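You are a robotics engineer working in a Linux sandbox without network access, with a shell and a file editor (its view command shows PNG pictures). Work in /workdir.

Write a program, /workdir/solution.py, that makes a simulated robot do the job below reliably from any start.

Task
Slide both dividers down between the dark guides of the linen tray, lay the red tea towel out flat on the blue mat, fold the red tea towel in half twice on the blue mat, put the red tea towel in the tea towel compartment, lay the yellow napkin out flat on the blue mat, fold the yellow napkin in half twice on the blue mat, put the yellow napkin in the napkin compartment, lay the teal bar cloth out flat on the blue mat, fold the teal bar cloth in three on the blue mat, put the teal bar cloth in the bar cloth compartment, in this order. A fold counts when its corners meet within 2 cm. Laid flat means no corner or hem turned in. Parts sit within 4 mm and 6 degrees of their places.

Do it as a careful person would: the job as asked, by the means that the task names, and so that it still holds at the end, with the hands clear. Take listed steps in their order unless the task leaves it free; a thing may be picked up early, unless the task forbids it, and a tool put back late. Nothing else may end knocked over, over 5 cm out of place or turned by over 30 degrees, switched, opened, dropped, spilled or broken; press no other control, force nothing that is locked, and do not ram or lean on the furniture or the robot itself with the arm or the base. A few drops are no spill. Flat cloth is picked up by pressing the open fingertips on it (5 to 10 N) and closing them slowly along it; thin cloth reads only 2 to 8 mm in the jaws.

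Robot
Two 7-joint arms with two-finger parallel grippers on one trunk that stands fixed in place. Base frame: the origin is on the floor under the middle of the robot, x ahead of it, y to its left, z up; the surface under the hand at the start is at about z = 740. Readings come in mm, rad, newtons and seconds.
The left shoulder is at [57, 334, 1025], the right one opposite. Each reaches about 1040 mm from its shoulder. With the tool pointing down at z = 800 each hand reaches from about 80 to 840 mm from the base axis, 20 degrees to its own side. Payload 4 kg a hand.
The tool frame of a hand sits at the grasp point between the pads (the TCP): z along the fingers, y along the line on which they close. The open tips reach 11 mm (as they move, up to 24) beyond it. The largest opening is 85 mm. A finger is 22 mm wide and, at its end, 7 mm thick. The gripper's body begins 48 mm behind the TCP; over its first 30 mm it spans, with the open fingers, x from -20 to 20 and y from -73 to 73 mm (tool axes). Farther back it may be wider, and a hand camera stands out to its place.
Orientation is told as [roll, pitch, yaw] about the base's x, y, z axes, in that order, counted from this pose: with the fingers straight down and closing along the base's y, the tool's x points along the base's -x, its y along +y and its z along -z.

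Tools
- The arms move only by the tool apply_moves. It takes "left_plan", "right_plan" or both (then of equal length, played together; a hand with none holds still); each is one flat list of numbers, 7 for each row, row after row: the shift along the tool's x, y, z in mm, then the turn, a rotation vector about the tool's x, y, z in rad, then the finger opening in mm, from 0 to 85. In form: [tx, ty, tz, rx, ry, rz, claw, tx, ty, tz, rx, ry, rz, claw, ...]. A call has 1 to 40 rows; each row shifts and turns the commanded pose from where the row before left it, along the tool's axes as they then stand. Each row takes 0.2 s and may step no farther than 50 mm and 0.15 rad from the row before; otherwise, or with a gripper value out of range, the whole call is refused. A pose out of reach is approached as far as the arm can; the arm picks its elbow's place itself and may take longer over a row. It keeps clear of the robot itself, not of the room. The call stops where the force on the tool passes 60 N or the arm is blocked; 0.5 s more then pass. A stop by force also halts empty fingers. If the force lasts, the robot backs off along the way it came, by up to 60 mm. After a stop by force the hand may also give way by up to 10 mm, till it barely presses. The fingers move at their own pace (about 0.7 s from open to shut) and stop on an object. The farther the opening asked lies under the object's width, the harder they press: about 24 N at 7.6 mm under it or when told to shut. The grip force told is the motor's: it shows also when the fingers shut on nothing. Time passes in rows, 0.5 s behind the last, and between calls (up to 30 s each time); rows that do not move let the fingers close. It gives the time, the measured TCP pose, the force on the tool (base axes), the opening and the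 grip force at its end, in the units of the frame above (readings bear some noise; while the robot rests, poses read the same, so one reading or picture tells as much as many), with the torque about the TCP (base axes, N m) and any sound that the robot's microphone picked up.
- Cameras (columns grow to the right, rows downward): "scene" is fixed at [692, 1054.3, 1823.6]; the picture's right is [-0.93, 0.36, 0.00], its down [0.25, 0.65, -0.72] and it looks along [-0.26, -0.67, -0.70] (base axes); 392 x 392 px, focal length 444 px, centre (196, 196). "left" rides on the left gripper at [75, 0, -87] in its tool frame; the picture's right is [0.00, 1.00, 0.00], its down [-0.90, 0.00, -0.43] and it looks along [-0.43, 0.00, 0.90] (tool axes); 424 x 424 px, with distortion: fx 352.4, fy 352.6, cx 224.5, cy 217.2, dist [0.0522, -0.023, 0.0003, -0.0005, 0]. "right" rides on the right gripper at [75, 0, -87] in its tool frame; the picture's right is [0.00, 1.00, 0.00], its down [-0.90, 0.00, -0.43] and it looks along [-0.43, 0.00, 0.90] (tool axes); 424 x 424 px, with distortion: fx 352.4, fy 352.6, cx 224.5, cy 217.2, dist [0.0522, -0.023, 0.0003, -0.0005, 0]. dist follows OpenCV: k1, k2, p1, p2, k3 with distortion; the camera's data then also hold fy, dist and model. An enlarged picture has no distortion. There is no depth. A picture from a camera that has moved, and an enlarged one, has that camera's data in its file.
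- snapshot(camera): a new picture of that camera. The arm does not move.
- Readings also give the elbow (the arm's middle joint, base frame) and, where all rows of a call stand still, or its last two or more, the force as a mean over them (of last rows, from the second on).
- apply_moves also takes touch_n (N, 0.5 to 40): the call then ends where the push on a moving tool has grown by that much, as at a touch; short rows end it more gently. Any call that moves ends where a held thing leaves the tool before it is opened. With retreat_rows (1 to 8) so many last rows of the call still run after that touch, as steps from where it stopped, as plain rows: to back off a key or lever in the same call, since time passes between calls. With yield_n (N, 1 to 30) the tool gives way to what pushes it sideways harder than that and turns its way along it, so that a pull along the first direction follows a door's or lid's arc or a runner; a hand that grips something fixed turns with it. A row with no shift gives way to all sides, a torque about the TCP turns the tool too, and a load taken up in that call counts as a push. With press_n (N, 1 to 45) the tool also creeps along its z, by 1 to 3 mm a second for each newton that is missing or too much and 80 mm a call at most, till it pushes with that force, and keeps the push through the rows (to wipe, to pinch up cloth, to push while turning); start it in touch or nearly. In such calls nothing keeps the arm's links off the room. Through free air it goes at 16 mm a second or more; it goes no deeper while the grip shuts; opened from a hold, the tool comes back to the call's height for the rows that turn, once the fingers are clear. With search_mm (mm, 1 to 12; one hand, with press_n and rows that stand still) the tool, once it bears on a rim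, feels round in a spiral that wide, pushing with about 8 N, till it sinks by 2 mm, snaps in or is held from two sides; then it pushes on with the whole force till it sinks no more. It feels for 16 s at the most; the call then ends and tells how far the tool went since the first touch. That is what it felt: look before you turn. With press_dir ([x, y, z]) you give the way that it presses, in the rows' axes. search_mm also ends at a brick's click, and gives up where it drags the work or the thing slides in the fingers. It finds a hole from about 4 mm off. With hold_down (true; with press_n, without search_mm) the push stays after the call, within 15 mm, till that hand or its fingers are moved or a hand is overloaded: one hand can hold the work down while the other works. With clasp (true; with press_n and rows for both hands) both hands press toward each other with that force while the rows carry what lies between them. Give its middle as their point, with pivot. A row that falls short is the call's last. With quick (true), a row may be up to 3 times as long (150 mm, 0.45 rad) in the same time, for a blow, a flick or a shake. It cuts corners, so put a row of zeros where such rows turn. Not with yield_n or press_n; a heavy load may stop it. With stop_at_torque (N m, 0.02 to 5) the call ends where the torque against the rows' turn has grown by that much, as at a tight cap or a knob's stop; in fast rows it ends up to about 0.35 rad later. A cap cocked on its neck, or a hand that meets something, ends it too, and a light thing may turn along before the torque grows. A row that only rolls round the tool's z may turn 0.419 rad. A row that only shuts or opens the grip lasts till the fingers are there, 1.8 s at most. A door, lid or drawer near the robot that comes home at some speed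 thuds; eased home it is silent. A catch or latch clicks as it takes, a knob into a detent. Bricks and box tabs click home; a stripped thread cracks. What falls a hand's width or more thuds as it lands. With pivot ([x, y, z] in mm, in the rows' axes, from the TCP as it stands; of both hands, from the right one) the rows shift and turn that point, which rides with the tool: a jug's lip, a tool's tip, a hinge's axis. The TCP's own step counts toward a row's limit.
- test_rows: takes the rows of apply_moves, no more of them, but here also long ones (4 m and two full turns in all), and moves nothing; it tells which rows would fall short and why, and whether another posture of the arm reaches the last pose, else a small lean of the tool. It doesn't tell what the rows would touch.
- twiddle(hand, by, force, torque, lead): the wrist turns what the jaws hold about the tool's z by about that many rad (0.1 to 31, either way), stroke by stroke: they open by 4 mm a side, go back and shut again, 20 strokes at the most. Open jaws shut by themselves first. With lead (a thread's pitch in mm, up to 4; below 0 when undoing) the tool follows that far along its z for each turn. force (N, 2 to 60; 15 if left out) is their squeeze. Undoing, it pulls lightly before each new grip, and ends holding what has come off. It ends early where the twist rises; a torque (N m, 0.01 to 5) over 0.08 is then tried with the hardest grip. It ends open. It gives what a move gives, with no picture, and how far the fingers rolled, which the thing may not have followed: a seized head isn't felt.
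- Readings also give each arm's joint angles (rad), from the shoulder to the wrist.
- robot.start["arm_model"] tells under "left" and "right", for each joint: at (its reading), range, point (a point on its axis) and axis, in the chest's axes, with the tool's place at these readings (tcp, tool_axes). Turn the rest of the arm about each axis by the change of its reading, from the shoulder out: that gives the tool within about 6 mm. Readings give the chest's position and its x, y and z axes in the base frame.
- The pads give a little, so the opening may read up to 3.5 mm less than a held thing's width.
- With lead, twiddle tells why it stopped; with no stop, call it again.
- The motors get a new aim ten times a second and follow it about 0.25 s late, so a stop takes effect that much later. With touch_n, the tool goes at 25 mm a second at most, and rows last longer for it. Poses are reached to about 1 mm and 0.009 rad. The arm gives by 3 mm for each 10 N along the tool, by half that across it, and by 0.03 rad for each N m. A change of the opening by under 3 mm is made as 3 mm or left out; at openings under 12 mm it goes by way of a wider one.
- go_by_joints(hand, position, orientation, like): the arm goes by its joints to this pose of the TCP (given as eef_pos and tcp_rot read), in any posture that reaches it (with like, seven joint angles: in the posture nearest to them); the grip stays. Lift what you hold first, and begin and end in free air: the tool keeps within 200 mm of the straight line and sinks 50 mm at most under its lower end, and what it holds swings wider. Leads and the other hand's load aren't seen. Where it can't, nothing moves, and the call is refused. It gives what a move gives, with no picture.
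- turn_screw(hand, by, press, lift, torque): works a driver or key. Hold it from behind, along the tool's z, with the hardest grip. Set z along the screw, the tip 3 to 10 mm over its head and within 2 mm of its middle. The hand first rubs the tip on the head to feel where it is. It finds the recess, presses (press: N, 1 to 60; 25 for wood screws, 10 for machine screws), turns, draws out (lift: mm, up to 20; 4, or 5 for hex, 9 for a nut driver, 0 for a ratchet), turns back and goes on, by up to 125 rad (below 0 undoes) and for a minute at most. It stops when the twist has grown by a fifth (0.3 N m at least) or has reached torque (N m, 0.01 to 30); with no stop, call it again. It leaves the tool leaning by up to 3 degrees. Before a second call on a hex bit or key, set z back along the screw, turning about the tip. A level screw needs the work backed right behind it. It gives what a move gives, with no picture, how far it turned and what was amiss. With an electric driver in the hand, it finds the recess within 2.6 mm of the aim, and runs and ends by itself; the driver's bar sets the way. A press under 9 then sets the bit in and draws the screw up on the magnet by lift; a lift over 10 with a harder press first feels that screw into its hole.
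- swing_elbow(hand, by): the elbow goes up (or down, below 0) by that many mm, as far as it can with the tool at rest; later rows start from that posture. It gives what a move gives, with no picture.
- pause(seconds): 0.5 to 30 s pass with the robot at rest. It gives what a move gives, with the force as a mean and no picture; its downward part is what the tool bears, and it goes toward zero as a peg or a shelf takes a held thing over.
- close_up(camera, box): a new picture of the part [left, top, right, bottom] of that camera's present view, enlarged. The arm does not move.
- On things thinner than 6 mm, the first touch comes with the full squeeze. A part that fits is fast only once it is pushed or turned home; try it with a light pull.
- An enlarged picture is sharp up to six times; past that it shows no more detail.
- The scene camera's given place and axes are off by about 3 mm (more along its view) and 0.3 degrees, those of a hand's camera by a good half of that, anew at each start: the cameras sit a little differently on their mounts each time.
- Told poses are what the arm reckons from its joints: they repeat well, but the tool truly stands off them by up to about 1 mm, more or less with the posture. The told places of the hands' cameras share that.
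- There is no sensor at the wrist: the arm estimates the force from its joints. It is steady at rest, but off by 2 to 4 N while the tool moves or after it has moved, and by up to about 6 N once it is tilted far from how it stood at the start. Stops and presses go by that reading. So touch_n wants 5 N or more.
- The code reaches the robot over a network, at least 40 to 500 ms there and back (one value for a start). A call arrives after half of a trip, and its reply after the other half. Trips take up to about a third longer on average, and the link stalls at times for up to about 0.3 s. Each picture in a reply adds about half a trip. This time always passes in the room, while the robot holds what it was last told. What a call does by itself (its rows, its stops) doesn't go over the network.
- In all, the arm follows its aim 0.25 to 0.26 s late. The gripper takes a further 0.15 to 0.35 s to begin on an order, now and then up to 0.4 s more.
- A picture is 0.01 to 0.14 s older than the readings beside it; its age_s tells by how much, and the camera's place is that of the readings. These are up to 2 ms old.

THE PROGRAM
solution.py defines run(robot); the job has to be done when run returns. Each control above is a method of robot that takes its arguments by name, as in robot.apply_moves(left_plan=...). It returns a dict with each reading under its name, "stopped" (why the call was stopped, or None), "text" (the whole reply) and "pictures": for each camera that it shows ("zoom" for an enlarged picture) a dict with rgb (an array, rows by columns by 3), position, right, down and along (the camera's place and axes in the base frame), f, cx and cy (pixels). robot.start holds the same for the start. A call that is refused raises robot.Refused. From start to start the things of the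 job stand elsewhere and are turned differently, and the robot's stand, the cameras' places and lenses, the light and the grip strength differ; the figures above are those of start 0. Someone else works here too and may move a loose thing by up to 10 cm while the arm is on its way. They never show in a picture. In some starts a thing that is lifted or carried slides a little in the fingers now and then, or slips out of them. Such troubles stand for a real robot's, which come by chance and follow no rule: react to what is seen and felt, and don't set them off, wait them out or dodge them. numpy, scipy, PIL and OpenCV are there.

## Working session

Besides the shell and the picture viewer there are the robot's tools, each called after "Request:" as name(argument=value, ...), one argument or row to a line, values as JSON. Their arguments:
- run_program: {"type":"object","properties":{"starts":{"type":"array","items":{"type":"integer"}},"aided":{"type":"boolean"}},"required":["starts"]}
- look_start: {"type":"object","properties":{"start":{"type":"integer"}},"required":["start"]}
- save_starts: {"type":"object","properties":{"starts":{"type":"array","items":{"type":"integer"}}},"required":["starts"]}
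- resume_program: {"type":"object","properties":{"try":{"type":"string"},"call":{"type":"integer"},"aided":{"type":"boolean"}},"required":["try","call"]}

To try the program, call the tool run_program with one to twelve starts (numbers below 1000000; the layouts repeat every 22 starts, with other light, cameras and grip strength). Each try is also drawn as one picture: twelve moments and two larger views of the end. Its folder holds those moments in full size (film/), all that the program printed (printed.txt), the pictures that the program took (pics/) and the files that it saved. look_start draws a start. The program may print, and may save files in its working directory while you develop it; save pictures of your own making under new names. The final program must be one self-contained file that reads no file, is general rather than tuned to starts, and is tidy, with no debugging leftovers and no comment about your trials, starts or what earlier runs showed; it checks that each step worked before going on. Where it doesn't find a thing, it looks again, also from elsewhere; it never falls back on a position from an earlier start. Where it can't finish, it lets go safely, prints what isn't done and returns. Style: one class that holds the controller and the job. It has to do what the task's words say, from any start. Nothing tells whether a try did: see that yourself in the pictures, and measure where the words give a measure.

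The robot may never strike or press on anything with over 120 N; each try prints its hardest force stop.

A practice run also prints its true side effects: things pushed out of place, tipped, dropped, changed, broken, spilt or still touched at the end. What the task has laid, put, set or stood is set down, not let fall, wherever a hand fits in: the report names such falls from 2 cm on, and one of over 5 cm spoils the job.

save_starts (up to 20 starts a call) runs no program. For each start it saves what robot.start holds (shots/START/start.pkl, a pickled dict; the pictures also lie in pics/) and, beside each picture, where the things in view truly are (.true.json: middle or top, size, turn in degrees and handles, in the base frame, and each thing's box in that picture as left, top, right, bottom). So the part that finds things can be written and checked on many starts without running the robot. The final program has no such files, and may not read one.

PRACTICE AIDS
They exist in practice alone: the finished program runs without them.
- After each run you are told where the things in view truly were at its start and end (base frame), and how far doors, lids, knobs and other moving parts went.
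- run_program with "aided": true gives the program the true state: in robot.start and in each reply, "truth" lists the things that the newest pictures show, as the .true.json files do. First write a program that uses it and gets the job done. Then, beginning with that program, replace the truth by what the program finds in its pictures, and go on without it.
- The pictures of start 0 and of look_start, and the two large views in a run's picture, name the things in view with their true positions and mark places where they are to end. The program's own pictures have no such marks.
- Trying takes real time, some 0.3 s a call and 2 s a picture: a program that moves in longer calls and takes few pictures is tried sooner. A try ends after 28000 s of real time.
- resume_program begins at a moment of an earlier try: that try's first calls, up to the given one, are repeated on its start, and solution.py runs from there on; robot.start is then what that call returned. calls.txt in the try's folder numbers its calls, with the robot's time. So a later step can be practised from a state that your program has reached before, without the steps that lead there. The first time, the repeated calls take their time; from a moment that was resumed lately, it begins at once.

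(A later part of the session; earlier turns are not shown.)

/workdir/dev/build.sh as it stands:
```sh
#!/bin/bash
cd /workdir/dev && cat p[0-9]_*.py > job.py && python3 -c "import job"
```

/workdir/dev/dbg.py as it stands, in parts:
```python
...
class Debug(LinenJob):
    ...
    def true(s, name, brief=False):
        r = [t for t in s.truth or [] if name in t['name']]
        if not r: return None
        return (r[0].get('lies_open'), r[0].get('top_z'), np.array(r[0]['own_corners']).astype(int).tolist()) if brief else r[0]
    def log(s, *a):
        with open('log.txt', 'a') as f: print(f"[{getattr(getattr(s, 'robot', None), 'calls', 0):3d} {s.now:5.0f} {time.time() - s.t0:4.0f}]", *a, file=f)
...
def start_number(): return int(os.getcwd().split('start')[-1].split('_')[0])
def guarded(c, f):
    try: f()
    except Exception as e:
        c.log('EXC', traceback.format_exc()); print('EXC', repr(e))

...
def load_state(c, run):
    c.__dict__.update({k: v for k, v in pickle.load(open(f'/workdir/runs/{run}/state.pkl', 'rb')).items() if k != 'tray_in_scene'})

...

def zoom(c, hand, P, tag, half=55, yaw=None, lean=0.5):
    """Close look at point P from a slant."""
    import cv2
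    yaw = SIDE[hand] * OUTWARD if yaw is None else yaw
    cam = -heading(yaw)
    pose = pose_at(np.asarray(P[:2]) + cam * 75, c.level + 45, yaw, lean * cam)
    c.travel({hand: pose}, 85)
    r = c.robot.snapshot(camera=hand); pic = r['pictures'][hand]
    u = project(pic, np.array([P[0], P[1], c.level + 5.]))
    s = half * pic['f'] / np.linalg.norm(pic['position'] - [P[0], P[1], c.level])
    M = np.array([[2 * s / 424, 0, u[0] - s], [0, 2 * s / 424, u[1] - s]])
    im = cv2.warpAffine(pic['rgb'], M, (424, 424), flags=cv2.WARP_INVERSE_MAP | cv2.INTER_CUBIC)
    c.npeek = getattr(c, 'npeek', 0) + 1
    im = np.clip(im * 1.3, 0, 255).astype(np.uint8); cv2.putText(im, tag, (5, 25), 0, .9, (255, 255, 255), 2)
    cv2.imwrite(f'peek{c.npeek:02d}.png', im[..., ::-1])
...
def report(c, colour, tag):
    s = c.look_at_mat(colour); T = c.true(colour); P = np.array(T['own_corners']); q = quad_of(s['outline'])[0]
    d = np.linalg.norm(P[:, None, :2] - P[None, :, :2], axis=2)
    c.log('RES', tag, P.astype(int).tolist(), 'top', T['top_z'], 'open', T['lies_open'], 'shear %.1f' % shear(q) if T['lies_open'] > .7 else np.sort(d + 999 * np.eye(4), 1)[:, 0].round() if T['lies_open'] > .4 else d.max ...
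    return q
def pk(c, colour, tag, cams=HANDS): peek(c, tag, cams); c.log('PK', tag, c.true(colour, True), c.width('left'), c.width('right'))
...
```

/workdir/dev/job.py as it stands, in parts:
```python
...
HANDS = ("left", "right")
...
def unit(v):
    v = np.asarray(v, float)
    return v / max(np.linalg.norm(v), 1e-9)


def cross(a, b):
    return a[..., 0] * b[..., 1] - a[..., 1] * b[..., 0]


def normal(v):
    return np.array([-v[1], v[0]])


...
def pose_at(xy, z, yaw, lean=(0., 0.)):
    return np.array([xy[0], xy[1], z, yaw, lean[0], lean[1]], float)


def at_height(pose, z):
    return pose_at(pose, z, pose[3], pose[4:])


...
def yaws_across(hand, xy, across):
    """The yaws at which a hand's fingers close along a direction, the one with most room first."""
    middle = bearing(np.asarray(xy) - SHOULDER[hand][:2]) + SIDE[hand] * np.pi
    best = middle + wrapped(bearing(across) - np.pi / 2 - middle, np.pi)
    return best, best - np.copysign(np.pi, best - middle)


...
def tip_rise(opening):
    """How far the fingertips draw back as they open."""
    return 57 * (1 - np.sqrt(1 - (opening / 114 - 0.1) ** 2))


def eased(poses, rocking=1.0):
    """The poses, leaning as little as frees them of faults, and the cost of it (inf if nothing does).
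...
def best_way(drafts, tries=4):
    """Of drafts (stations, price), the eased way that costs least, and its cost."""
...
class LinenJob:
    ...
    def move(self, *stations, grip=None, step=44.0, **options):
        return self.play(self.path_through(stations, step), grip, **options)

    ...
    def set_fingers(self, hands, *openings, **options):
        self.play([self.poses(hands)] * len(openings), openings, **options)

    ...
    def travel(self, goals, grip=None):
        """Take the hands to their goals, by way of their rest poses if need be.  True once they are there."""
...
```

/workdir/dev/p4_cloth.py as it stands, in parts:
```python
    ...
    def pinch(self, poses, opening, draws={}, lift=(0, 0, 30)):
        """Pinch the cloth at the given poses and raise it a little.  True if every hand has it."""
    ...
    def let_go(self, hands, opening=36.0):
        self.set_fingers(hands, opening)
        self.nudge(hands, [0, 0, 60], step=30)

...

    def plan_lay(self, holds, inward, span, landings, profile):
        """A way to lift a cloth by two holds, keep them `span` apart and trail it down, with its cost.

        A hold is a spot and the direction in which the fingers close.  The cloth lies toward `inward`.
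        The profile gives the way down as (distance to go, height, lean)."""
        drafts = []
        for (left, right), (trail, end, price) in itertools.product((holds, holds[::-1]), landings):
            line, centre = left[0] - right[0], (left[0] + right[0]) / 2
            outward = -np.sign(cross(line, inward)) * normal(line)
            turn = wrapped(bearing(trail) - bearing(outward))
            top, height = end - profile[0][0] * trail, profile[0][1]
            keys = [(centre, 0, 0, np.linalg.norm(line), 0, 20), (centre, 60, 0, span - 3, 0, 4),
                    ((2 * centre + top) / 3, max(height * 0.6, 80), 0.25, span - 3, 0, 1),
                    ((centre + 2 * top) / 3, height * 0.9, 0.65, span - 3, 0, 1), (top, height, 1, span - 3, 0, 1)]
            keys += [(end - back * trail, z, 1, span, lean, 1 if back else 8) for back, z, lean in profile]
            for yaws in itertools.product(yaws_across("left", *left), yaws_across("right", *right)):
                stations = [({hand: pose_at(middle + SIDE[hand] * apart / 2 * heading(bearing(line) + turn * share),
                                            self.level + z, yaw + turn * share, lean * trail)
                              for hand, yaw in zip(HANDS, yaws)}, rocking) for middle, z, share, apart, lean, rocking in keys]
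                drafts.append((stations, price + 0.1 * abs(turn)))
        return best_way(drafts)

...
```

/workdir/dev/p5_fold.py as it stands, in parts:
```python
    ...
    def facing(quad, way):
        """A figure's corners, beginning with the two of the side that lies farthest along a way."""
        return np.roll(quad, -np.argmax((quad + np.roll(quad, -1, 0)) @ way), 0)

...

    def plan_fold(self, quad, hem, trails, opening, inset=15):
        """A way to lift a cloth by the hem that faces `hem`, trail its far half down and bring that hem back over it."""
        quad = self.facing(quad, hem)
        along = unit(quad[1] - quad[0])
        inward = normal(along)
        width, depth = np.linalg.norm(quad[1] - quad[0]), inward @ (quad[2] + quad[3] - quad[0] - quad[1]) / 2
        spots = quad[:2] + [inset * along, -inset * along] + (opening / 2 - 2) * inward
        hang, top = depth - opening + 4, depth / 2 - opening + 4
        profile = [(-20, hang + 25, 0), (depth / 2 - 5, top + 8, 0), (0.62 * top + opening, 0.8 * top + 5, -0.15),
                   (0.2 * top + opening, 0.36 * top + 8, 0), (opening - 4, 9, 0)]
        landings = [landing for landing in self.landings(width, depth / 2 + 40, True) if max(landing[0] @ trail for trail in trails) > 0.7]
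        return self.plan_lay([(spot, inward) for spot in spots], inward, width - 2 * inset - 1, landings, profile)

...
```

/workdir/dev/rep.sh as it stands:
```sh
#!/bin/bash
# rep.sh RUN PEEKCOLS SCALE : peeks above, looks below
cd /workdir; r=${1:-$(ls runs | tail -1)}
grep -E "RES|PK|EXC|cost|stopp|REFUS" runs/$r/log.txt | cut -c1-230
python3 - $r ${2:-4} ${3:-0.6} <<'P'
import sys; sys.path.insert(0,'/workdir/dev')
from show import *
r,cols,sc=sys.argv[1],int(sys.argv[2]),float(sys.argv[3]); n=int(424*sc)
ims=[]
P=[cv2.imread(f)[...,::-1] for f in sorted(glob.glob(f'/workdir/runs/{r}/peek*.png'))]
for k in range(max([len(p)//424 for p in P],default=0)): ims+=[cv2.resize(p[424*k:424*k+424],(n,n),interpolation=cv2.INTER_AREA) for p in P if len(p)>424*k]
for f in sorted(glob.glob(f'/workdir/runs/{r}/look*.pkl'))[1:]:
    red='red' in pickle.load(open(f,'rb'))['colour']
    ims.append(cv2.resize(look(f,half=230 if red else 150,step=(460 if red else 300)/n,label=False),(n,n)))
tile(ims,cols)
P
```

View /workdir/dev/v.png

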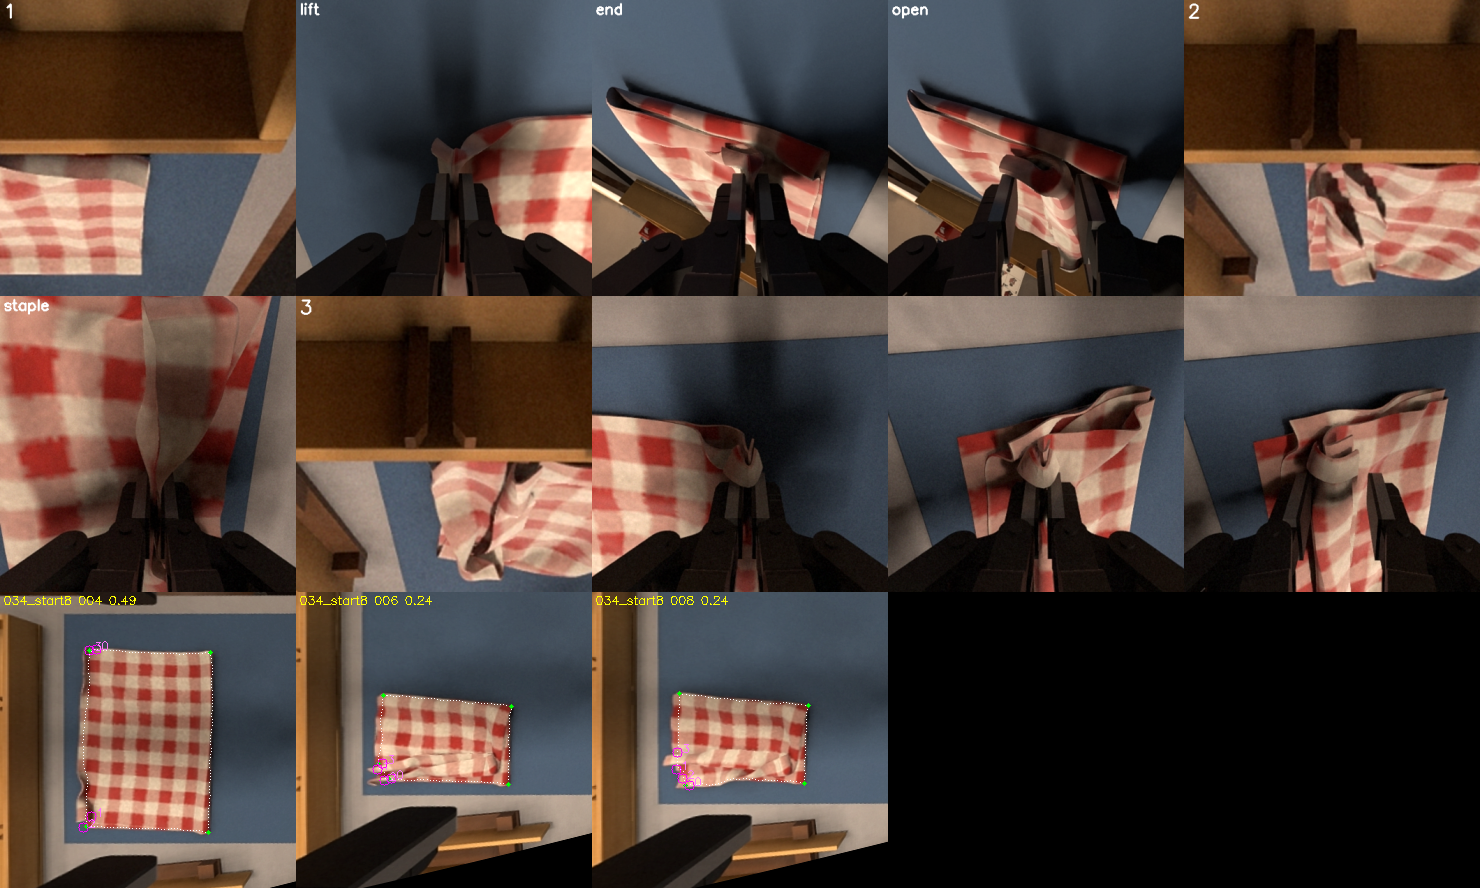

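```bash
cd /workdir
cd dev; python3 - <<'P'
s=open('p4_cloth.py').read()
s=s.replace("def plan_lay(self, holds, inward, span, landings, profile):","def plan_lay(self, holds, inward, span, landings, profile, face=1):")
s=s.replace("outward = -np.sign(cross(line, inward)) * normal(line)","outward = -face * np.sign(cross(line, inward)) * normal(line)")
open('p4_cloth.py','w').write(s)
s=open('p5_fold.py').read()
s=s[:s.index("    def plan_fold(self")]
s+='''    def plan_flip(self, quad, hem, trails, opening=30, inset=18, lean=0.5):
        """A way to lift a cloth by the hem that faces `hem` and lay it down on its other face, with its cost."""
        quad = self.facing(quad, hem)
        along = unit(quad[1] - quad[0])
        inward = normal(along)
        width, depth = np.linalg.norm(quad[1] - quad[0]), inward @ (quad[2] + quad[3] - quad[0] - quad[1]) / 2
        spots = quad[:2] + [inset * along, -inset * along] + (opening / 2 - 1) * inward
        profile = [(depth + 5, depth + 5, 0), (depth / 2, depth / 2 + 5, 0), (10, 14, lean)]
        landings = [landing for landing in self.landings(width, depth, True) if max(landing[0] @ trail for trail in trails) > 0.7]
        return self.plan_lay([(spot, inward) for spot in spots], inward, width - 2 * inset - 1, landings, profile, -1)

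    def plan_carry_over(self, starts, ends, low, lean, hands=None):
        """A way to take a hem that is gripped flat at `starts` over the cloth to `ends`, with its cost."""
        forth = unit((ends - starts).mean(0))
        half = np.linalg.norm(ends - starts, axis=1).mean() / 2
        keys = [(0, 4, 0, 20), (0.08, 0.3 * half + 10, 0, 4), (0.3, 0.76 * half + low / 2, 0, 1), (0.66, 0.76 * half + low / 2, 0.6, 1),
                (0.9, 0.3 * half + low, 1, 1), (1, low, 1, 4)]
        drafts = []
        for hands in itertools.permutations(HANDS, len(starts)):
            for yaws in itertools.product(*[yaws_across(hand, start, forth) for hand, start in zip(hands, starts)]):
                drafts.append(([({hand: pose_at(start + share * (end - start), self.level + z, yaw, part * lean * forth)
                                  for hand, start, end, yaw in zip(hands, starts, ends, yaws)}, rocking) for share, z, part, rocking in keys], 0))
        return best_way(drafts)
'''
open('p5_fold.py','w').write(s)
s=open('dbg.py').read()
s=s.replace("def zoom(c, hand, P, tag, half=55, yaw=None, lean=0.5):","def zoom(c, hand, P, tag, half=55, yaw=None, lean=0.5, height=60):").replace("c.level + 45, yaw, lean * cam)\n    c.travel({hand: pose}, 85)","c.level + height, yaw, lean * cam)\n    c.travel(eased({hand: pose})[0], 85)")
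open('dbg.py','w').write(s)
P
./build.sh; cat > /workdir/solution.py <<'P'
import sys; sys.path.insert(0, '/workdir/dev')
from dbg import *
def run(robot):
    n = start_number(); c = Debug(robot)
    colour = ('red', 'yellow')[n % 2]
    def go():
        load_state(c, f'022_start{n}')
        q = report(c, colour, 'flat')
        way, cost = c.plan_flip(q, X, (X, -X)); c.log('cost', cost)
        c.pinch(way[0], 30); c.move(*way[2:6]); c.move(*way[5:], step=32)
        pk(c, colour, 'down', ['left'])
        c.let_go(HANDS, 30)
        q = report(c, colour, 'flip')
        q = c.facing(q, -X); along = unit(q[1] - q[0]); forth = normal(along); ins = np.array([18 * along, -18 * along])
        depth = 275 if n % 2 else 273
        starts = q[[3, 2]] + ins - (depth - 26) * forth; ends = q[[3, 2]] + ins - 30 * forth
        way, cost = c.plan_carry_over(starts, ends, 18, 0.3); c.log('cost', cost)
        c.travel({h: at_height(p, c.level + 60) for h, p in way[0].items()}, 44)
        c.move({h: at_height(p, c.level + 3 - tip_rise(0)) for h, p in way[0].items()}, step=20)
        pk(c, colour, 'open', HANDS)
        c.set_fingers(HANDS, 0)
        pk(c, colour, 'shut', HANDS)
        c.move(*way[1:], step=30)
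        pk(c, colour, 'end', HANDS)
        c.let_go(HANDS, 30)
        q = report(c, colour, '1')
        P = np.array(c.true(colour)['own_corners'])
        zoom(c, 'left', P[P[:, 1].argmax()], '1', 70)
    guarded(c, go)
P
```

```text
(no output)
```

Request:
resume_program(
  try="022_start9",
  call=47,
  aided=true,
)

```text
start 9: the program ran to its end; ended at 165 s after 33 calls; force stops 0; side effects: none; picture: runs/035_start9/film.png
truly, at the start (base frame, mm): bamboo divider middle [666.0, -57.0, 766.0], turned -90.0 degrees; bamboo divider middle [716.0, -57.0, 766.0], turned -90.0 degrees; red tea towel middle [699.0, 417.0, 757.0], its own corners [[768.0, 482.0, 741.0], [818.0, 433.0, 756.0], [770.0, 337.0, 741.0], [578.0, 388.0, 747.0]], 23% lying open; blue mat top [440.0, 10.0, 742.0], turned -90.0 degrees; tea towel compartment top [676.0, -410.0, 748.0], turned -90.0 degrees; yellow napkin middle [418.0, 394.0, 755.0], its own corners [[353.0, 459.0, 741.0], [391.0, 345.0, 742.0], [505.0, 291.0, 741.0], [457.0, 522.0, 741.0]], 38% lying open; napkin compartment top [495.0, -410.0, 748.0], turned -90.0 degrees; teal bar cloth middle [738.0, 157.0, 761.0], its own corners [[797.0, 169.0, 753.0], [738.0, 80.0, 747.0], [804.0, 144.0, 747.0], [667.0, 253.0, 744.0]], 26% lying open; bar cloth compartment top [344.0, -410.0, 748.0], turned -90.0 degrees; divider rest middle [691.0, -57.0, 750.0], turned -90.0 degrees; bamboo linen tray middle [525.0, -410.0, 764.0], turned -90.0 degrees
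truly, at the end (base frame, mm): bamboo divider middle [666.0, -57.0, 766.0], turned -90.0 degrees; bamboo divider middle [716.0, -57.0, 766.0], turned -90.0 degrees; red tea towel middle [699.0, 417.0, 757.0], its own corners [[768.0, 482.0, 741.0], [818.0, 433.0, 756.0], [770.0, 337.0, 741.0], [578.0, 388.0, 747.0]], 23% lying open; blue mat top [440.0, 10.0, 742.0], turned -90.0 degrees; tea towel compartment top [676.0, -410.0, 748.0], turned -90.0 degrees; yellow napkin middle [472.0, 75.0, 750.0], its own corners [[500.0, 20.0, 743.0], [564.0, 125.0, 755.0], [317.0, 137.0, 748.0], [512.0, 97.0, 776.0]], 38% lying open; napkin compartment top [495.0, -410.0, 748.0], turned -90.0 degrees; teal bar cloth middle [738.0, 157.0, 761.0], its own corners [[797.0, 169.0, 753.0], [738.0, 80.0, 747.0], [804.0, 144.0, 747.0], [667.0, 253.0, 744.0]], 26% lying open; bar cloth compartment top [344.0, -410.0, 748.0], turned -90.0 degrees; divider rest middle [691.0, -57.0, 750.0], turned -90.0 degrees
```

```bash
cd /workdir; dev/rep.sh "" 5 0.7
```

```text
[  3   110    2] RES flat [[301, -157, 743], [300, 116, 743], [564, 122, 743], [567, -142, 756]] top 761.0 open 0.95 shear -0.9
[  3   110    2] cost 0.014112300195823812
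[ 11   132   56] PK down (0.37, 777.0, [[499, 21, 743], [565, 124, 756], [321, 134, 757], [511, 97, 777]]) 2.0 0.0
[ 16   142   69] RES flip [[500, 20, 743], [565, 124, 757], [317, 137, 748], [512, 97, 777]] top 777.0 open 0.38 248.0
[ 16   142   69] cost 0.4103223026050986
[ 20   149   76] PK open (0.38, 777.0, [[500, 20, 743], [565, 124, 757], [317, 137, 748], [512, 97, 777]]) 44.0 44.4
[ 23   151   79] PK shut (0.38, 777.0, [[500, 20, 743], [565, 124, 757], [317, 137, 748], [512, 97, 777]]) 0.0 0.0
[ 26   154   85] PK end (0.38, 777.0, [[500, 20, 743], [564, 124, 752], [317, 137, 748], [512, 97, 777]]) 0.0 0.0
[ 31   162   98] RES 1 [[500, 20, 743], [564, 125, 755], [317, 137, 748], [512, 97, 776]] top 776.0 open 0.38 247.0
```

View /workdir/dev/v.png

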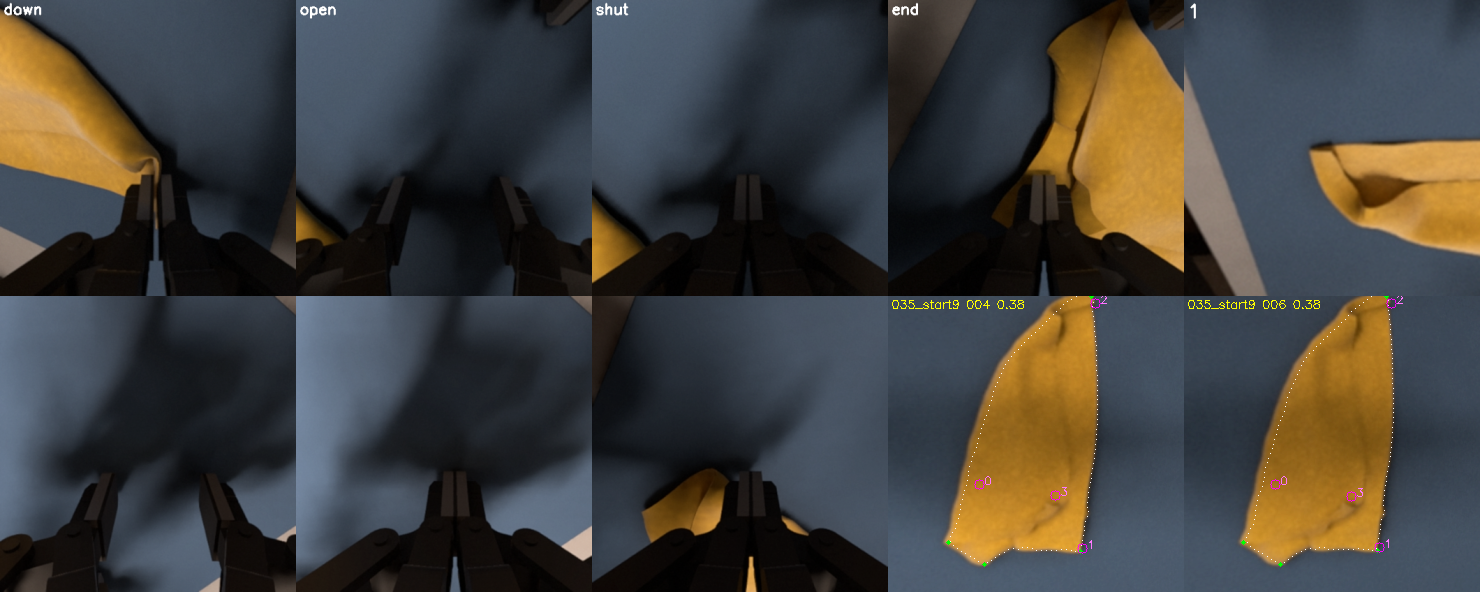

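```bash
cd /workdir; sed -n '/> pinch/,/PK down/p' runs/035_start9/log.txt | cut -c1-240
```

```text
[  3   110    2] > pinch {left: [551.64 103.06 742.     1.59  -0.     0.  ], right: [ 555.95 -124.97  742.     -1.55    0.      0.  ]} 30
[  4   117    9]     . apply 25  l[552 103 832] w30.0 F[0.7 1.  0.2] r[ 555 -125  830] w29.6 F[-2.6 -0.9  0.1]
[  5   118   10]     . apply 1  l[552 103 798] w30.0 F[ 0.7 -0.1 -0.3] r[ 557 -125  798] w29.6 F[-2.4  0.1  0.6]
[  6   120   13]     . apply 6 {'touch_n': 7} l[552 103 772] w30.0 F[-0.1  1.2 -0.1] r[ 555 -125  772] w29.6 F[-0.7 -0.6  0.8]
[  7   124   26]     . apply 11 {'press_n': 10} l[552 102 767] w2.0 F[1.2 0.7 8.1] r[ 556 -123  768] w0.0 F[-3.1  2.9 10.3]
[  8   126   31]     . apply 1  l[551 103 791] w2.0 F[ 0.9  1.4 -0.1] r[ 556 -124  793] w0.0 F[-0.7  1.3 -1.7]
[  8   126   31] < pinch False
[  9   128   38]     . apply 8  l[ 588  114 1042] w2.0 F[ 0.1  1.3 -0.2] r[ 587 -115 1042] w0.0 F[ 0.2 -1.9 -0.8]
[ 10   132   55]     . apply 14  l[311 113 777] w2.0 F[0.1 0.1 0.6] r[ 310 -112  777] w0.0 F[-0.7  0.9  0. ]
[ 11   132   56] PK down (0.37, 777.0, [[499, 21, 743], [565, 124, 756], [321, 134, 757], [511, 97, 777]]) 2.0 0.0
```

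```bash
cd /workdir; sed -i 's/c.plan_flip(q, X, (X, -X))/c.plan_flip(q, X, (X, -X), 34, 30)/; s/c.pinch(way\[0\], 30); /assert c.pinch(way[0], 34); /' solution.py
```

```text
(no output)
```

Request:
resume_program(
  try="022_start9",
  call=47,
  aided=true,
)

```text
start 9: the program ran to its end; ended at 167 s after 33 calls; force stops 0; side effects: none; picture: runs/036_start9/film.png
truly, at the start (base frame, mm): bamboo divider middle [666.0, -57.0, 766.0], turned -90.0 degrees; bamboo divider middle [716.0, -57.0, 766.0], turned -90.0 degrees; red tea towel middle [699.0, 417.0, 757.0], its own corners [[768.0, 482.0, 741.0], [818.0, 433.0, 756.0], [770.0, 337.0, 741.0], [578.0, 388.0, 747.0]], 23% lying open; blue mat top [440.0, 10.0, 742.0], turned -90.0 degrees; tea towel compartment top [676.0, -410.0, 748.0], turned -90.0 degrees; yellow napkin middle [418.0, 394.0, 755.0], its own corners [[353.0, 459.0, 741.0], [391.0, 345.0, 742.0], [505.0, 291.0, 741.0], [457.0, 522.0, 741.0]], 38% lying open; napkin compartment top [495.0, -410.0, 748.0], turned -90.0 degrees; teal bar cloth middle [738.0, 157.0, 761.0], its own corners [[797.0, 169.0, 753.0], [738.0, 80.0, 747.0], [804.0, 144.0, 747.0], [667.0, 253.0, 744.0]], 26% lying open; bar cloth compartment top [344.0, -410.0, 748.0], turned -90.0 degrees; divider rest middle [691.0, -57.0, 750.0], turned -90.0 degrees; bamboo linen tray middle [525.0, -410.0, 764.0], turned -90.0 degrees
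truly, at the end (base frame, mm): bamboo divider middle [666.0, -57.0, 766.0], turned -90.0 degrees; bamboo divider middle [716.0, -57.0, 766.0], turned -90.0 degrees; red tea towel middle [699.0, 417.0, 757.0], its own corners [[768.0, 482.0, 741.0], [818.0, 433.0, 756.0], [770.0, 337.0, 741.0], [578.0, 388.0, 747.0]], 23% lying open; blue mat top [440.0, 10.0, 742.0], turned -90.0 degrees; tea towel compartment top [676.0, -410.0, 748.0], turned -90.0 degrees; yellow napkin middle [471.0, -8.0, 744.0], its own corners [[573.0, -146.0, 746.0], [565.0, 127.0, 746.0], [471.0, 134.0, 743.0], [481.0, -108.0, 757.0]], 64% lying open; napkin compartment top [495.0, -410.0, 748.0], turned -90.0 degrees; teal bar cloth middle [738.0, 157.0, 761.0], its own corners [[797.0, 169.0, 753.0], [738.0, 80.0, 747.0], [804.0, 144.0, 747.0], [667.0, 253.0, 744.0]], 26% lying open; bar cloth compartment top [344.0, -410.0, 748.0], turned -90.0 degrees; divider rest middle [691.0, -57.0, 750.0], turned -90.0 degrees
```

```bash
cd /workdir; dev/rep.sh "" 5 0.7
```

```text
[  3   110    2] RES flat [[301, -157, 743], [300, 116, 743], [564, 122, 743], [567, -142, 756]] top 761.0 open 0.95 shear -0.9
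[  3   110    3] cost 0.005895917836789456
[ 11   137   72] PK down (0.93, 767.0, [[570, -144, 746], [568, 129, 746], [323, 131, 758], [307, -113, 758]]) 1.6 2.0
[ 16   144   84] RES flip [[570, -144, 746], [568, 129, 746], [311, 133, 756], [304, -112, 743]] top 760.0 open 0.97 shear -0.5
[ 16   144   84] cost 0.0
[ 20   152   92] PK open (0.97, 759.0, [[570, -144, 746], [568, 129, 746], [311, 133, 756], [304, -113, 743]]) 44.4 44.4
[ 23   153   98] PK shut (0.94, 766.0, [[569, -146, 746], [568, 128, 746], [324, 133, 750], [322, -113, 743]]) 1.6 2.0
[ 26   156  107] PK end (0.59, 856.0, [[573, -146, 746], [565, 127, 746], [434, 132, 839], [440, -115, 832]]) 1.6 2.0
[ 31   164  118] RES 1 [[573, -146, 746], [565, 127, 746], [471, 134, 743], [481, -108, 757]] top 757.0 open 0.64 [100.  94.  94. 100.]
```

View /workdir/dev/v.png

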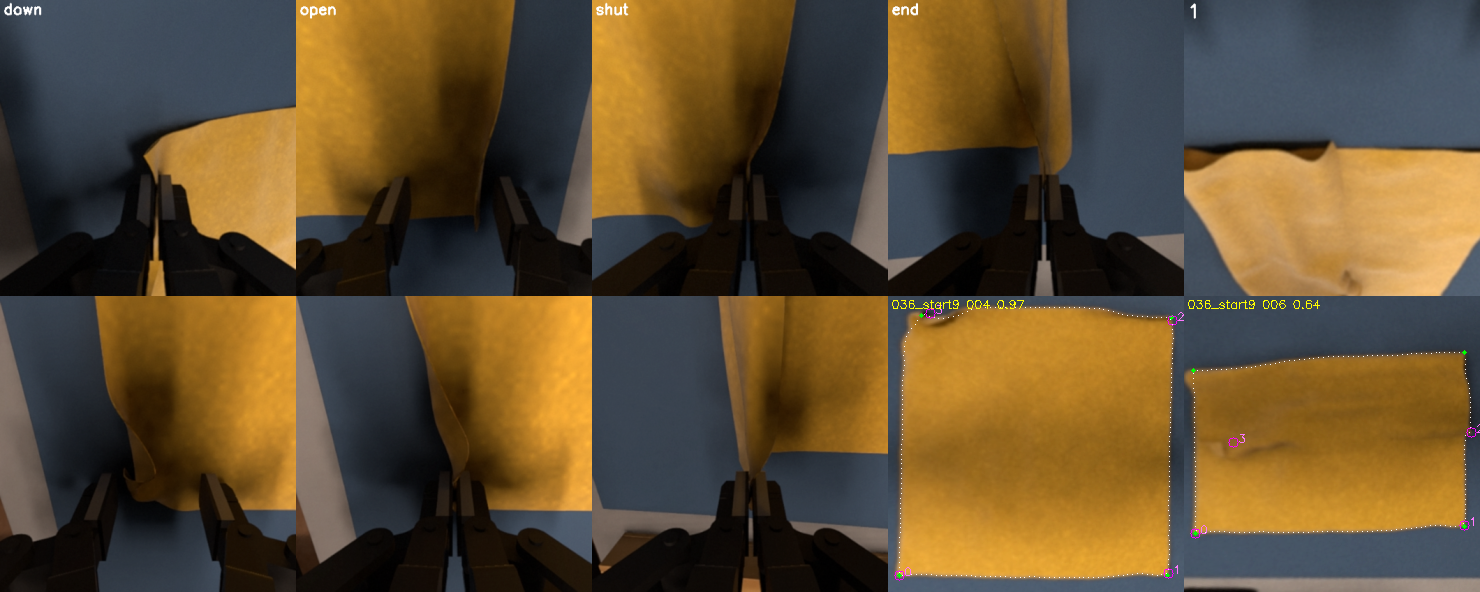

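```bash
cd /workdir; cat runs/036_start9/log.txt | tail -60; cat runs/036_start9/calls.txt | tail -30
```

```text
[  0     0    0] > look_at_mat yellow
[  1   110    1]     . apply 1  l[ 440  140 1097] w84.8 F[-0.2 -1.9 -0.4] r[ 440 -120 1097] w85.2 F[-1.  -1.2  1.2]
[  3   110    2]   T (0.95, 761.0, [[301, -157, 743], [300, 116, 743], [564, 122, 743], [567, -142, 756]])
[  3   110    2]   Q [[295, 116], [301, -157], [570, -143], [565, 121]] sides [270. 273. 269. 264.] misfit 11.3 blunt [5.8 2.8 5.4 4.2] [np.float64(1.0), np.float64(12.5), np.float64(12.0), np.float64(2.0)]
[  3   110    2] RES flat [[301, -157, 743], [300, 116, 743], [564, 122, 743], [567, -142, 756]] top 761.0 open 0.95 shear -0.9
[  3   110    3] cost 0.005895917836789456
[  3   110    3] > pinch {left: [549.87  91.02 742.     4.73   0.     0.  ], right: [ 553.73 -113.01  742.     -4.69   -0.      0.  ]} 34
[  4   114    5]     . apply 8  l[551  91 832] w34.0 F[-0.6 -1.1  0.3] r[ 553 -113  830] w34.0 F[ 0.5 -0.3  1. ]
[  5   114    6]     . apply 1  l[550  91 798] w34.0 F[0.3 0.8 0.4] r[ 553 -113  798] w34.0 F[-1.5  0.2  0.2]
[  6   116    8]     . apply 6 {'touch_n': 7} l[549  91 772] w34.0 F[1.9 0.1 0.6] r[ 554 -113  772] w34.0 F[-1.7 -0.2  0.4]
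[  7   126   36]     . apply 12 {'press_n': 10} l[552  90 767] w4.8 F[0.8 0.5 9.4] r[ 556 -112  767] w3.6 F[-4.8  3.  11.5]
[  8   127   40]     . apply 1  l[550  91 791] w1.6 F[0.5 1.  1. ] r[ 554 -113  792] w2.0 F[0.7 1.2 1.7]
[  8   127   40] < pinch True
[  9   129   48]     . apply 8  l[ 586  102 1041] w1.6 F[ 0.3 -0.7 -0.6] r[ 587 -102 1041] w2.0 F[-0.7  0.6  1. ]
[ 10   137   71]     . apply 14  l[311 102 777] w1.6 F[-2.2 -1.  -0.6] r[ 311 -100  776] w2.0 F[-0.7 -0.7  2.1]
[ 11   137   72] PK down (0.93, 767.0, [[570, -144, 746], [568, 129, 746], [323, 131, 758], [307, -113, 758]]) 1.6 2.0
[ 12   138   75]     . apply 1  l[311 101 778] w29.6 F[-1.2 -1.6 -0.4] r[ 311 -100  777] w30.0 F[ 0.1 -0.4  2.8]
[ 13   141   81]     . apply 2  l[311 101 838] w29.6 F[-0.6 -0.6  1.1] r[ 311 -100  837] w30.0 F[ 1.   0.5 -1.8]
[ 13   141   81] > look_at_mat yellow
[ 14   144   83]     . apply 8  l[ 440  140 1096] w85.2 F[ 0.9 -0.5  0.9] r[ 439 -119 1097] w85.2 F[-1.5 -0.7  1. ]
[ 16   144   84]   T (0.97, 760.0, [[570, -144, 746], [568, 129, 746], [311, 133, 756], [304, -112, 743]])
[ 16   144   84]   Q [[297, -138], [570, -144], [572, 129], [301, 133]] sides [271. 272. 273. 272.] misfit 13.3 blunt [18.6  1.7  4.5  8.2] [np.float64(18.0), np.float64(5.0), np.float64(4.5), np.float64(2.5)]
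[ 16   144   84] RES flip [[570, -144, 746], [568, 129, 746], [311, 133, 756], [304, -112, 743]] top 760.0 open 0.97 shear -0.5
[ 16   144   84] cost 0.0
[ 17   150   89]     . apply 25  l[324 114 826] w44.4 F[0.9 0.9 0.3] r[ 321 -123  826] w44.0 F[-1.6 -0.8  1.9]
[ 18   152   90]     . apply 3  l[323 114 768] w44.4 F[0.7 1.2 0. ] r[ 322 -122  768] w44.4 F[-0.2 -0.2  0.6]
[ 20   152   92] PK open (0.97, 759.0, [[570, -144, 746], [568, 129, 746], [311, 133, 756], [304, -113, 743]]) 44.4 44.4
[ 21   153   96]     . apply 1  l[324 114 769] w1.6 F[-0.6  0.5  1.8] r[ 322 -122  769] w2.0 F[-1.   0.1  1.1]
[ 23   153   98] PK shut (0.94, 766.0, [[569, -146, 746], [568, 128, 746], [324, 133, 750], [322, -113, 743]]) 1.6 2.0
[ 24   156  105]     . apply 13  l[435 113 858] w1.6 F[ 0.9 -1.5  0.6] r[ 442 -125  858] w2.0 F[-3.  -1.7 -1.4] left hand out of reach, approached as far as the arm can: row 7 (row 7: joint 6, 7 at its end (1 is at the shoulder); short by 9.0 mm and 0.017 rad)
[ 26   156  107] PK end (0.59, 856.0, [[573, -146, 746], [565, 127, 746], [434, 132, 839], [440, -115, 832]]) 1.6 2.0
[ 27   158  110]     . apply 1  l[435 113 859] w29.6 F[ 0.1 -0.9 -0.2] r[ 442 -125  858] w30.0 F[-3.1 -2.3 -0.9]
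[ 28   159  111]     . apply 2  l[434 113 919] w29.6 F[ 0.5 -0.7 -0.3] r[ 442 -125  919] w30.0 F[ 0.3 -0.1 -1.8]
[ 28   159  111] > look_at_mat yellow
[ 29   164  116]     . apply 24  l[ 442  141 1096] w85.2 F[ 0.8  0.6 -0.5] r[ 440 -119 1096] w85.2 F[-0.3 -1.1 -0.7]
[ 31   164  118]   T (0.64, 757.0, [[573, -146, 746], [565, 127, 746], [471, 134, 743], [481, -108, 757]])
[ 31   164  118]   Q [[387, 129], [408, -148], [573, -146], [568, 127]] sides [181. 277. 165. 272.] misfit 4.0 blunt [5.9 1.2 1.6 3.3] [None, np.float64(5.0), np.float64(3.0), np.float64(10.5)]
[ 31   164  118] RES 1 [[573, -146, 746], [565, 127, 746], [471, 134, 743], [481, -108, 757]] top 757.0 open 0.64 [100.  94.  94. 100.]
[ 32   167  119]     . apply 7  l[470 220 822] w85.2 F[0.7 2.1 0.6] r[ 440 -119 1096] w85.2 F[-0.8 -1.7 -1.3]
51 113.5 s apply_moves
52 114.4 s apply_moves
53 116.2 s apply_moves
54 125.5 s apply_moves
55 126.8 s apply_moves
56 129.2 s apply_moves
57 137.0 s apply_moves
58 137.1 s snapshot
59 138.5 s apply_moves
60 141.3 s apply_moves
61 144.1 s apply_moves
62 144.2 s snapshot
63 144.4 s snapshot
64 150.4 s apply_moves
65 151.6 s apply_moves
66 151.6 s snapshot
67 151.8 s snapshot
68 153.4 s apply_moves
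69 153.5 s snapshot
70 153.7 s snapshot
71 156.1 s apply_moves
72 156.2 s snapshot
73 156.3 s snapshot
74 157.8 s apply_moves
75 158.9 s apply_moves
76 164.3 s apply_moves
77 164.4 s snapshot
78 164.6 s snapshot
79 166.9 s apply_moves
80 166.9 s snapshot
```

```bash
cd /workdir; cat solution.py; wc -l dev/*.py
```

```text
import sys; sys.path.insert(0, '/workdir/dev')
from dbg import *
def run(robot):
    n = start_number(); c = Debug(robot)
    colour = ('red', 'yellow')[n % 2]
    def go():
        load_state(c, f'022_start{n}')
        q = report(c, colour, 'flat')
        way, cost = c.plan_flip(q, X, (X, -X), 34, 30); c.log('cost', cost)
        assert c.pinch(way[0], 34); c.move(*way[2:6]); c.move(*way[5:], step=32)
        pk(c, colour, 'down', ['left'])
        c.let_go(HANDS, 30)
        q = report(c, colour, 'flip')
        q = c.facing(q, -X); along = unit(q[1] - q[0]); forth = normal(along); ins = np.array([18 * along, -18 * along])
        depth = 275 if n % 2 else 273
        starts = q[[3, 2]] + ins - (depth - 26) * forth; ends = q[[3, 2]] + ins - 30 * forth
        way, cost = c.plan_carry_over(starts, ends, 18, 0.3); c.log('cost', cost)
        c.travel({h: at_height(p, c.level + 60) for h, p in way[0].items()}, 44)
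        c.move({h: at_height(p, c.level + 3 - tip_rise(0)) for h, p in way[0].items()}, step=20)
        pk(c, colour, 'open', HANDS)
        c.set_fingers(HANDS, 0)
        pk(c, colour, 'shut', HANDS)
        c.move(*way[1:], step=30)
        pk(c, colour, 'end', HANDS)
        c.let_go(HANDS, 30)
        q = report(c, colour, '1')
        P = np.array(c.true(colour)['own_corners'])
        zoom(c, 'left', P[P[:, 1].argmax()], '1', 70)
    guarded(c, go)
   128 dev/base.py
    10 dev/corners.py
   136 dev/dbg.py
    17 dev/fit_true.py
  1279 dev/job.py
   655 dev/job_v1.py
   377 dev/p1_head.py
   294 dev/p2_core.py
   274 dev/p3_tray.py
   271 dev/p4_cloth.py
    63 dev/p5_fold.py
     4 dev/peeks.py
     6 dev/rows.py
    18 dev/sheet.py
    32 dev/show.py
    24 dev/t1.py
    15 dev/t2.py
    17 dev/t3.py
    94 dev/vis.py
  3714 total
```

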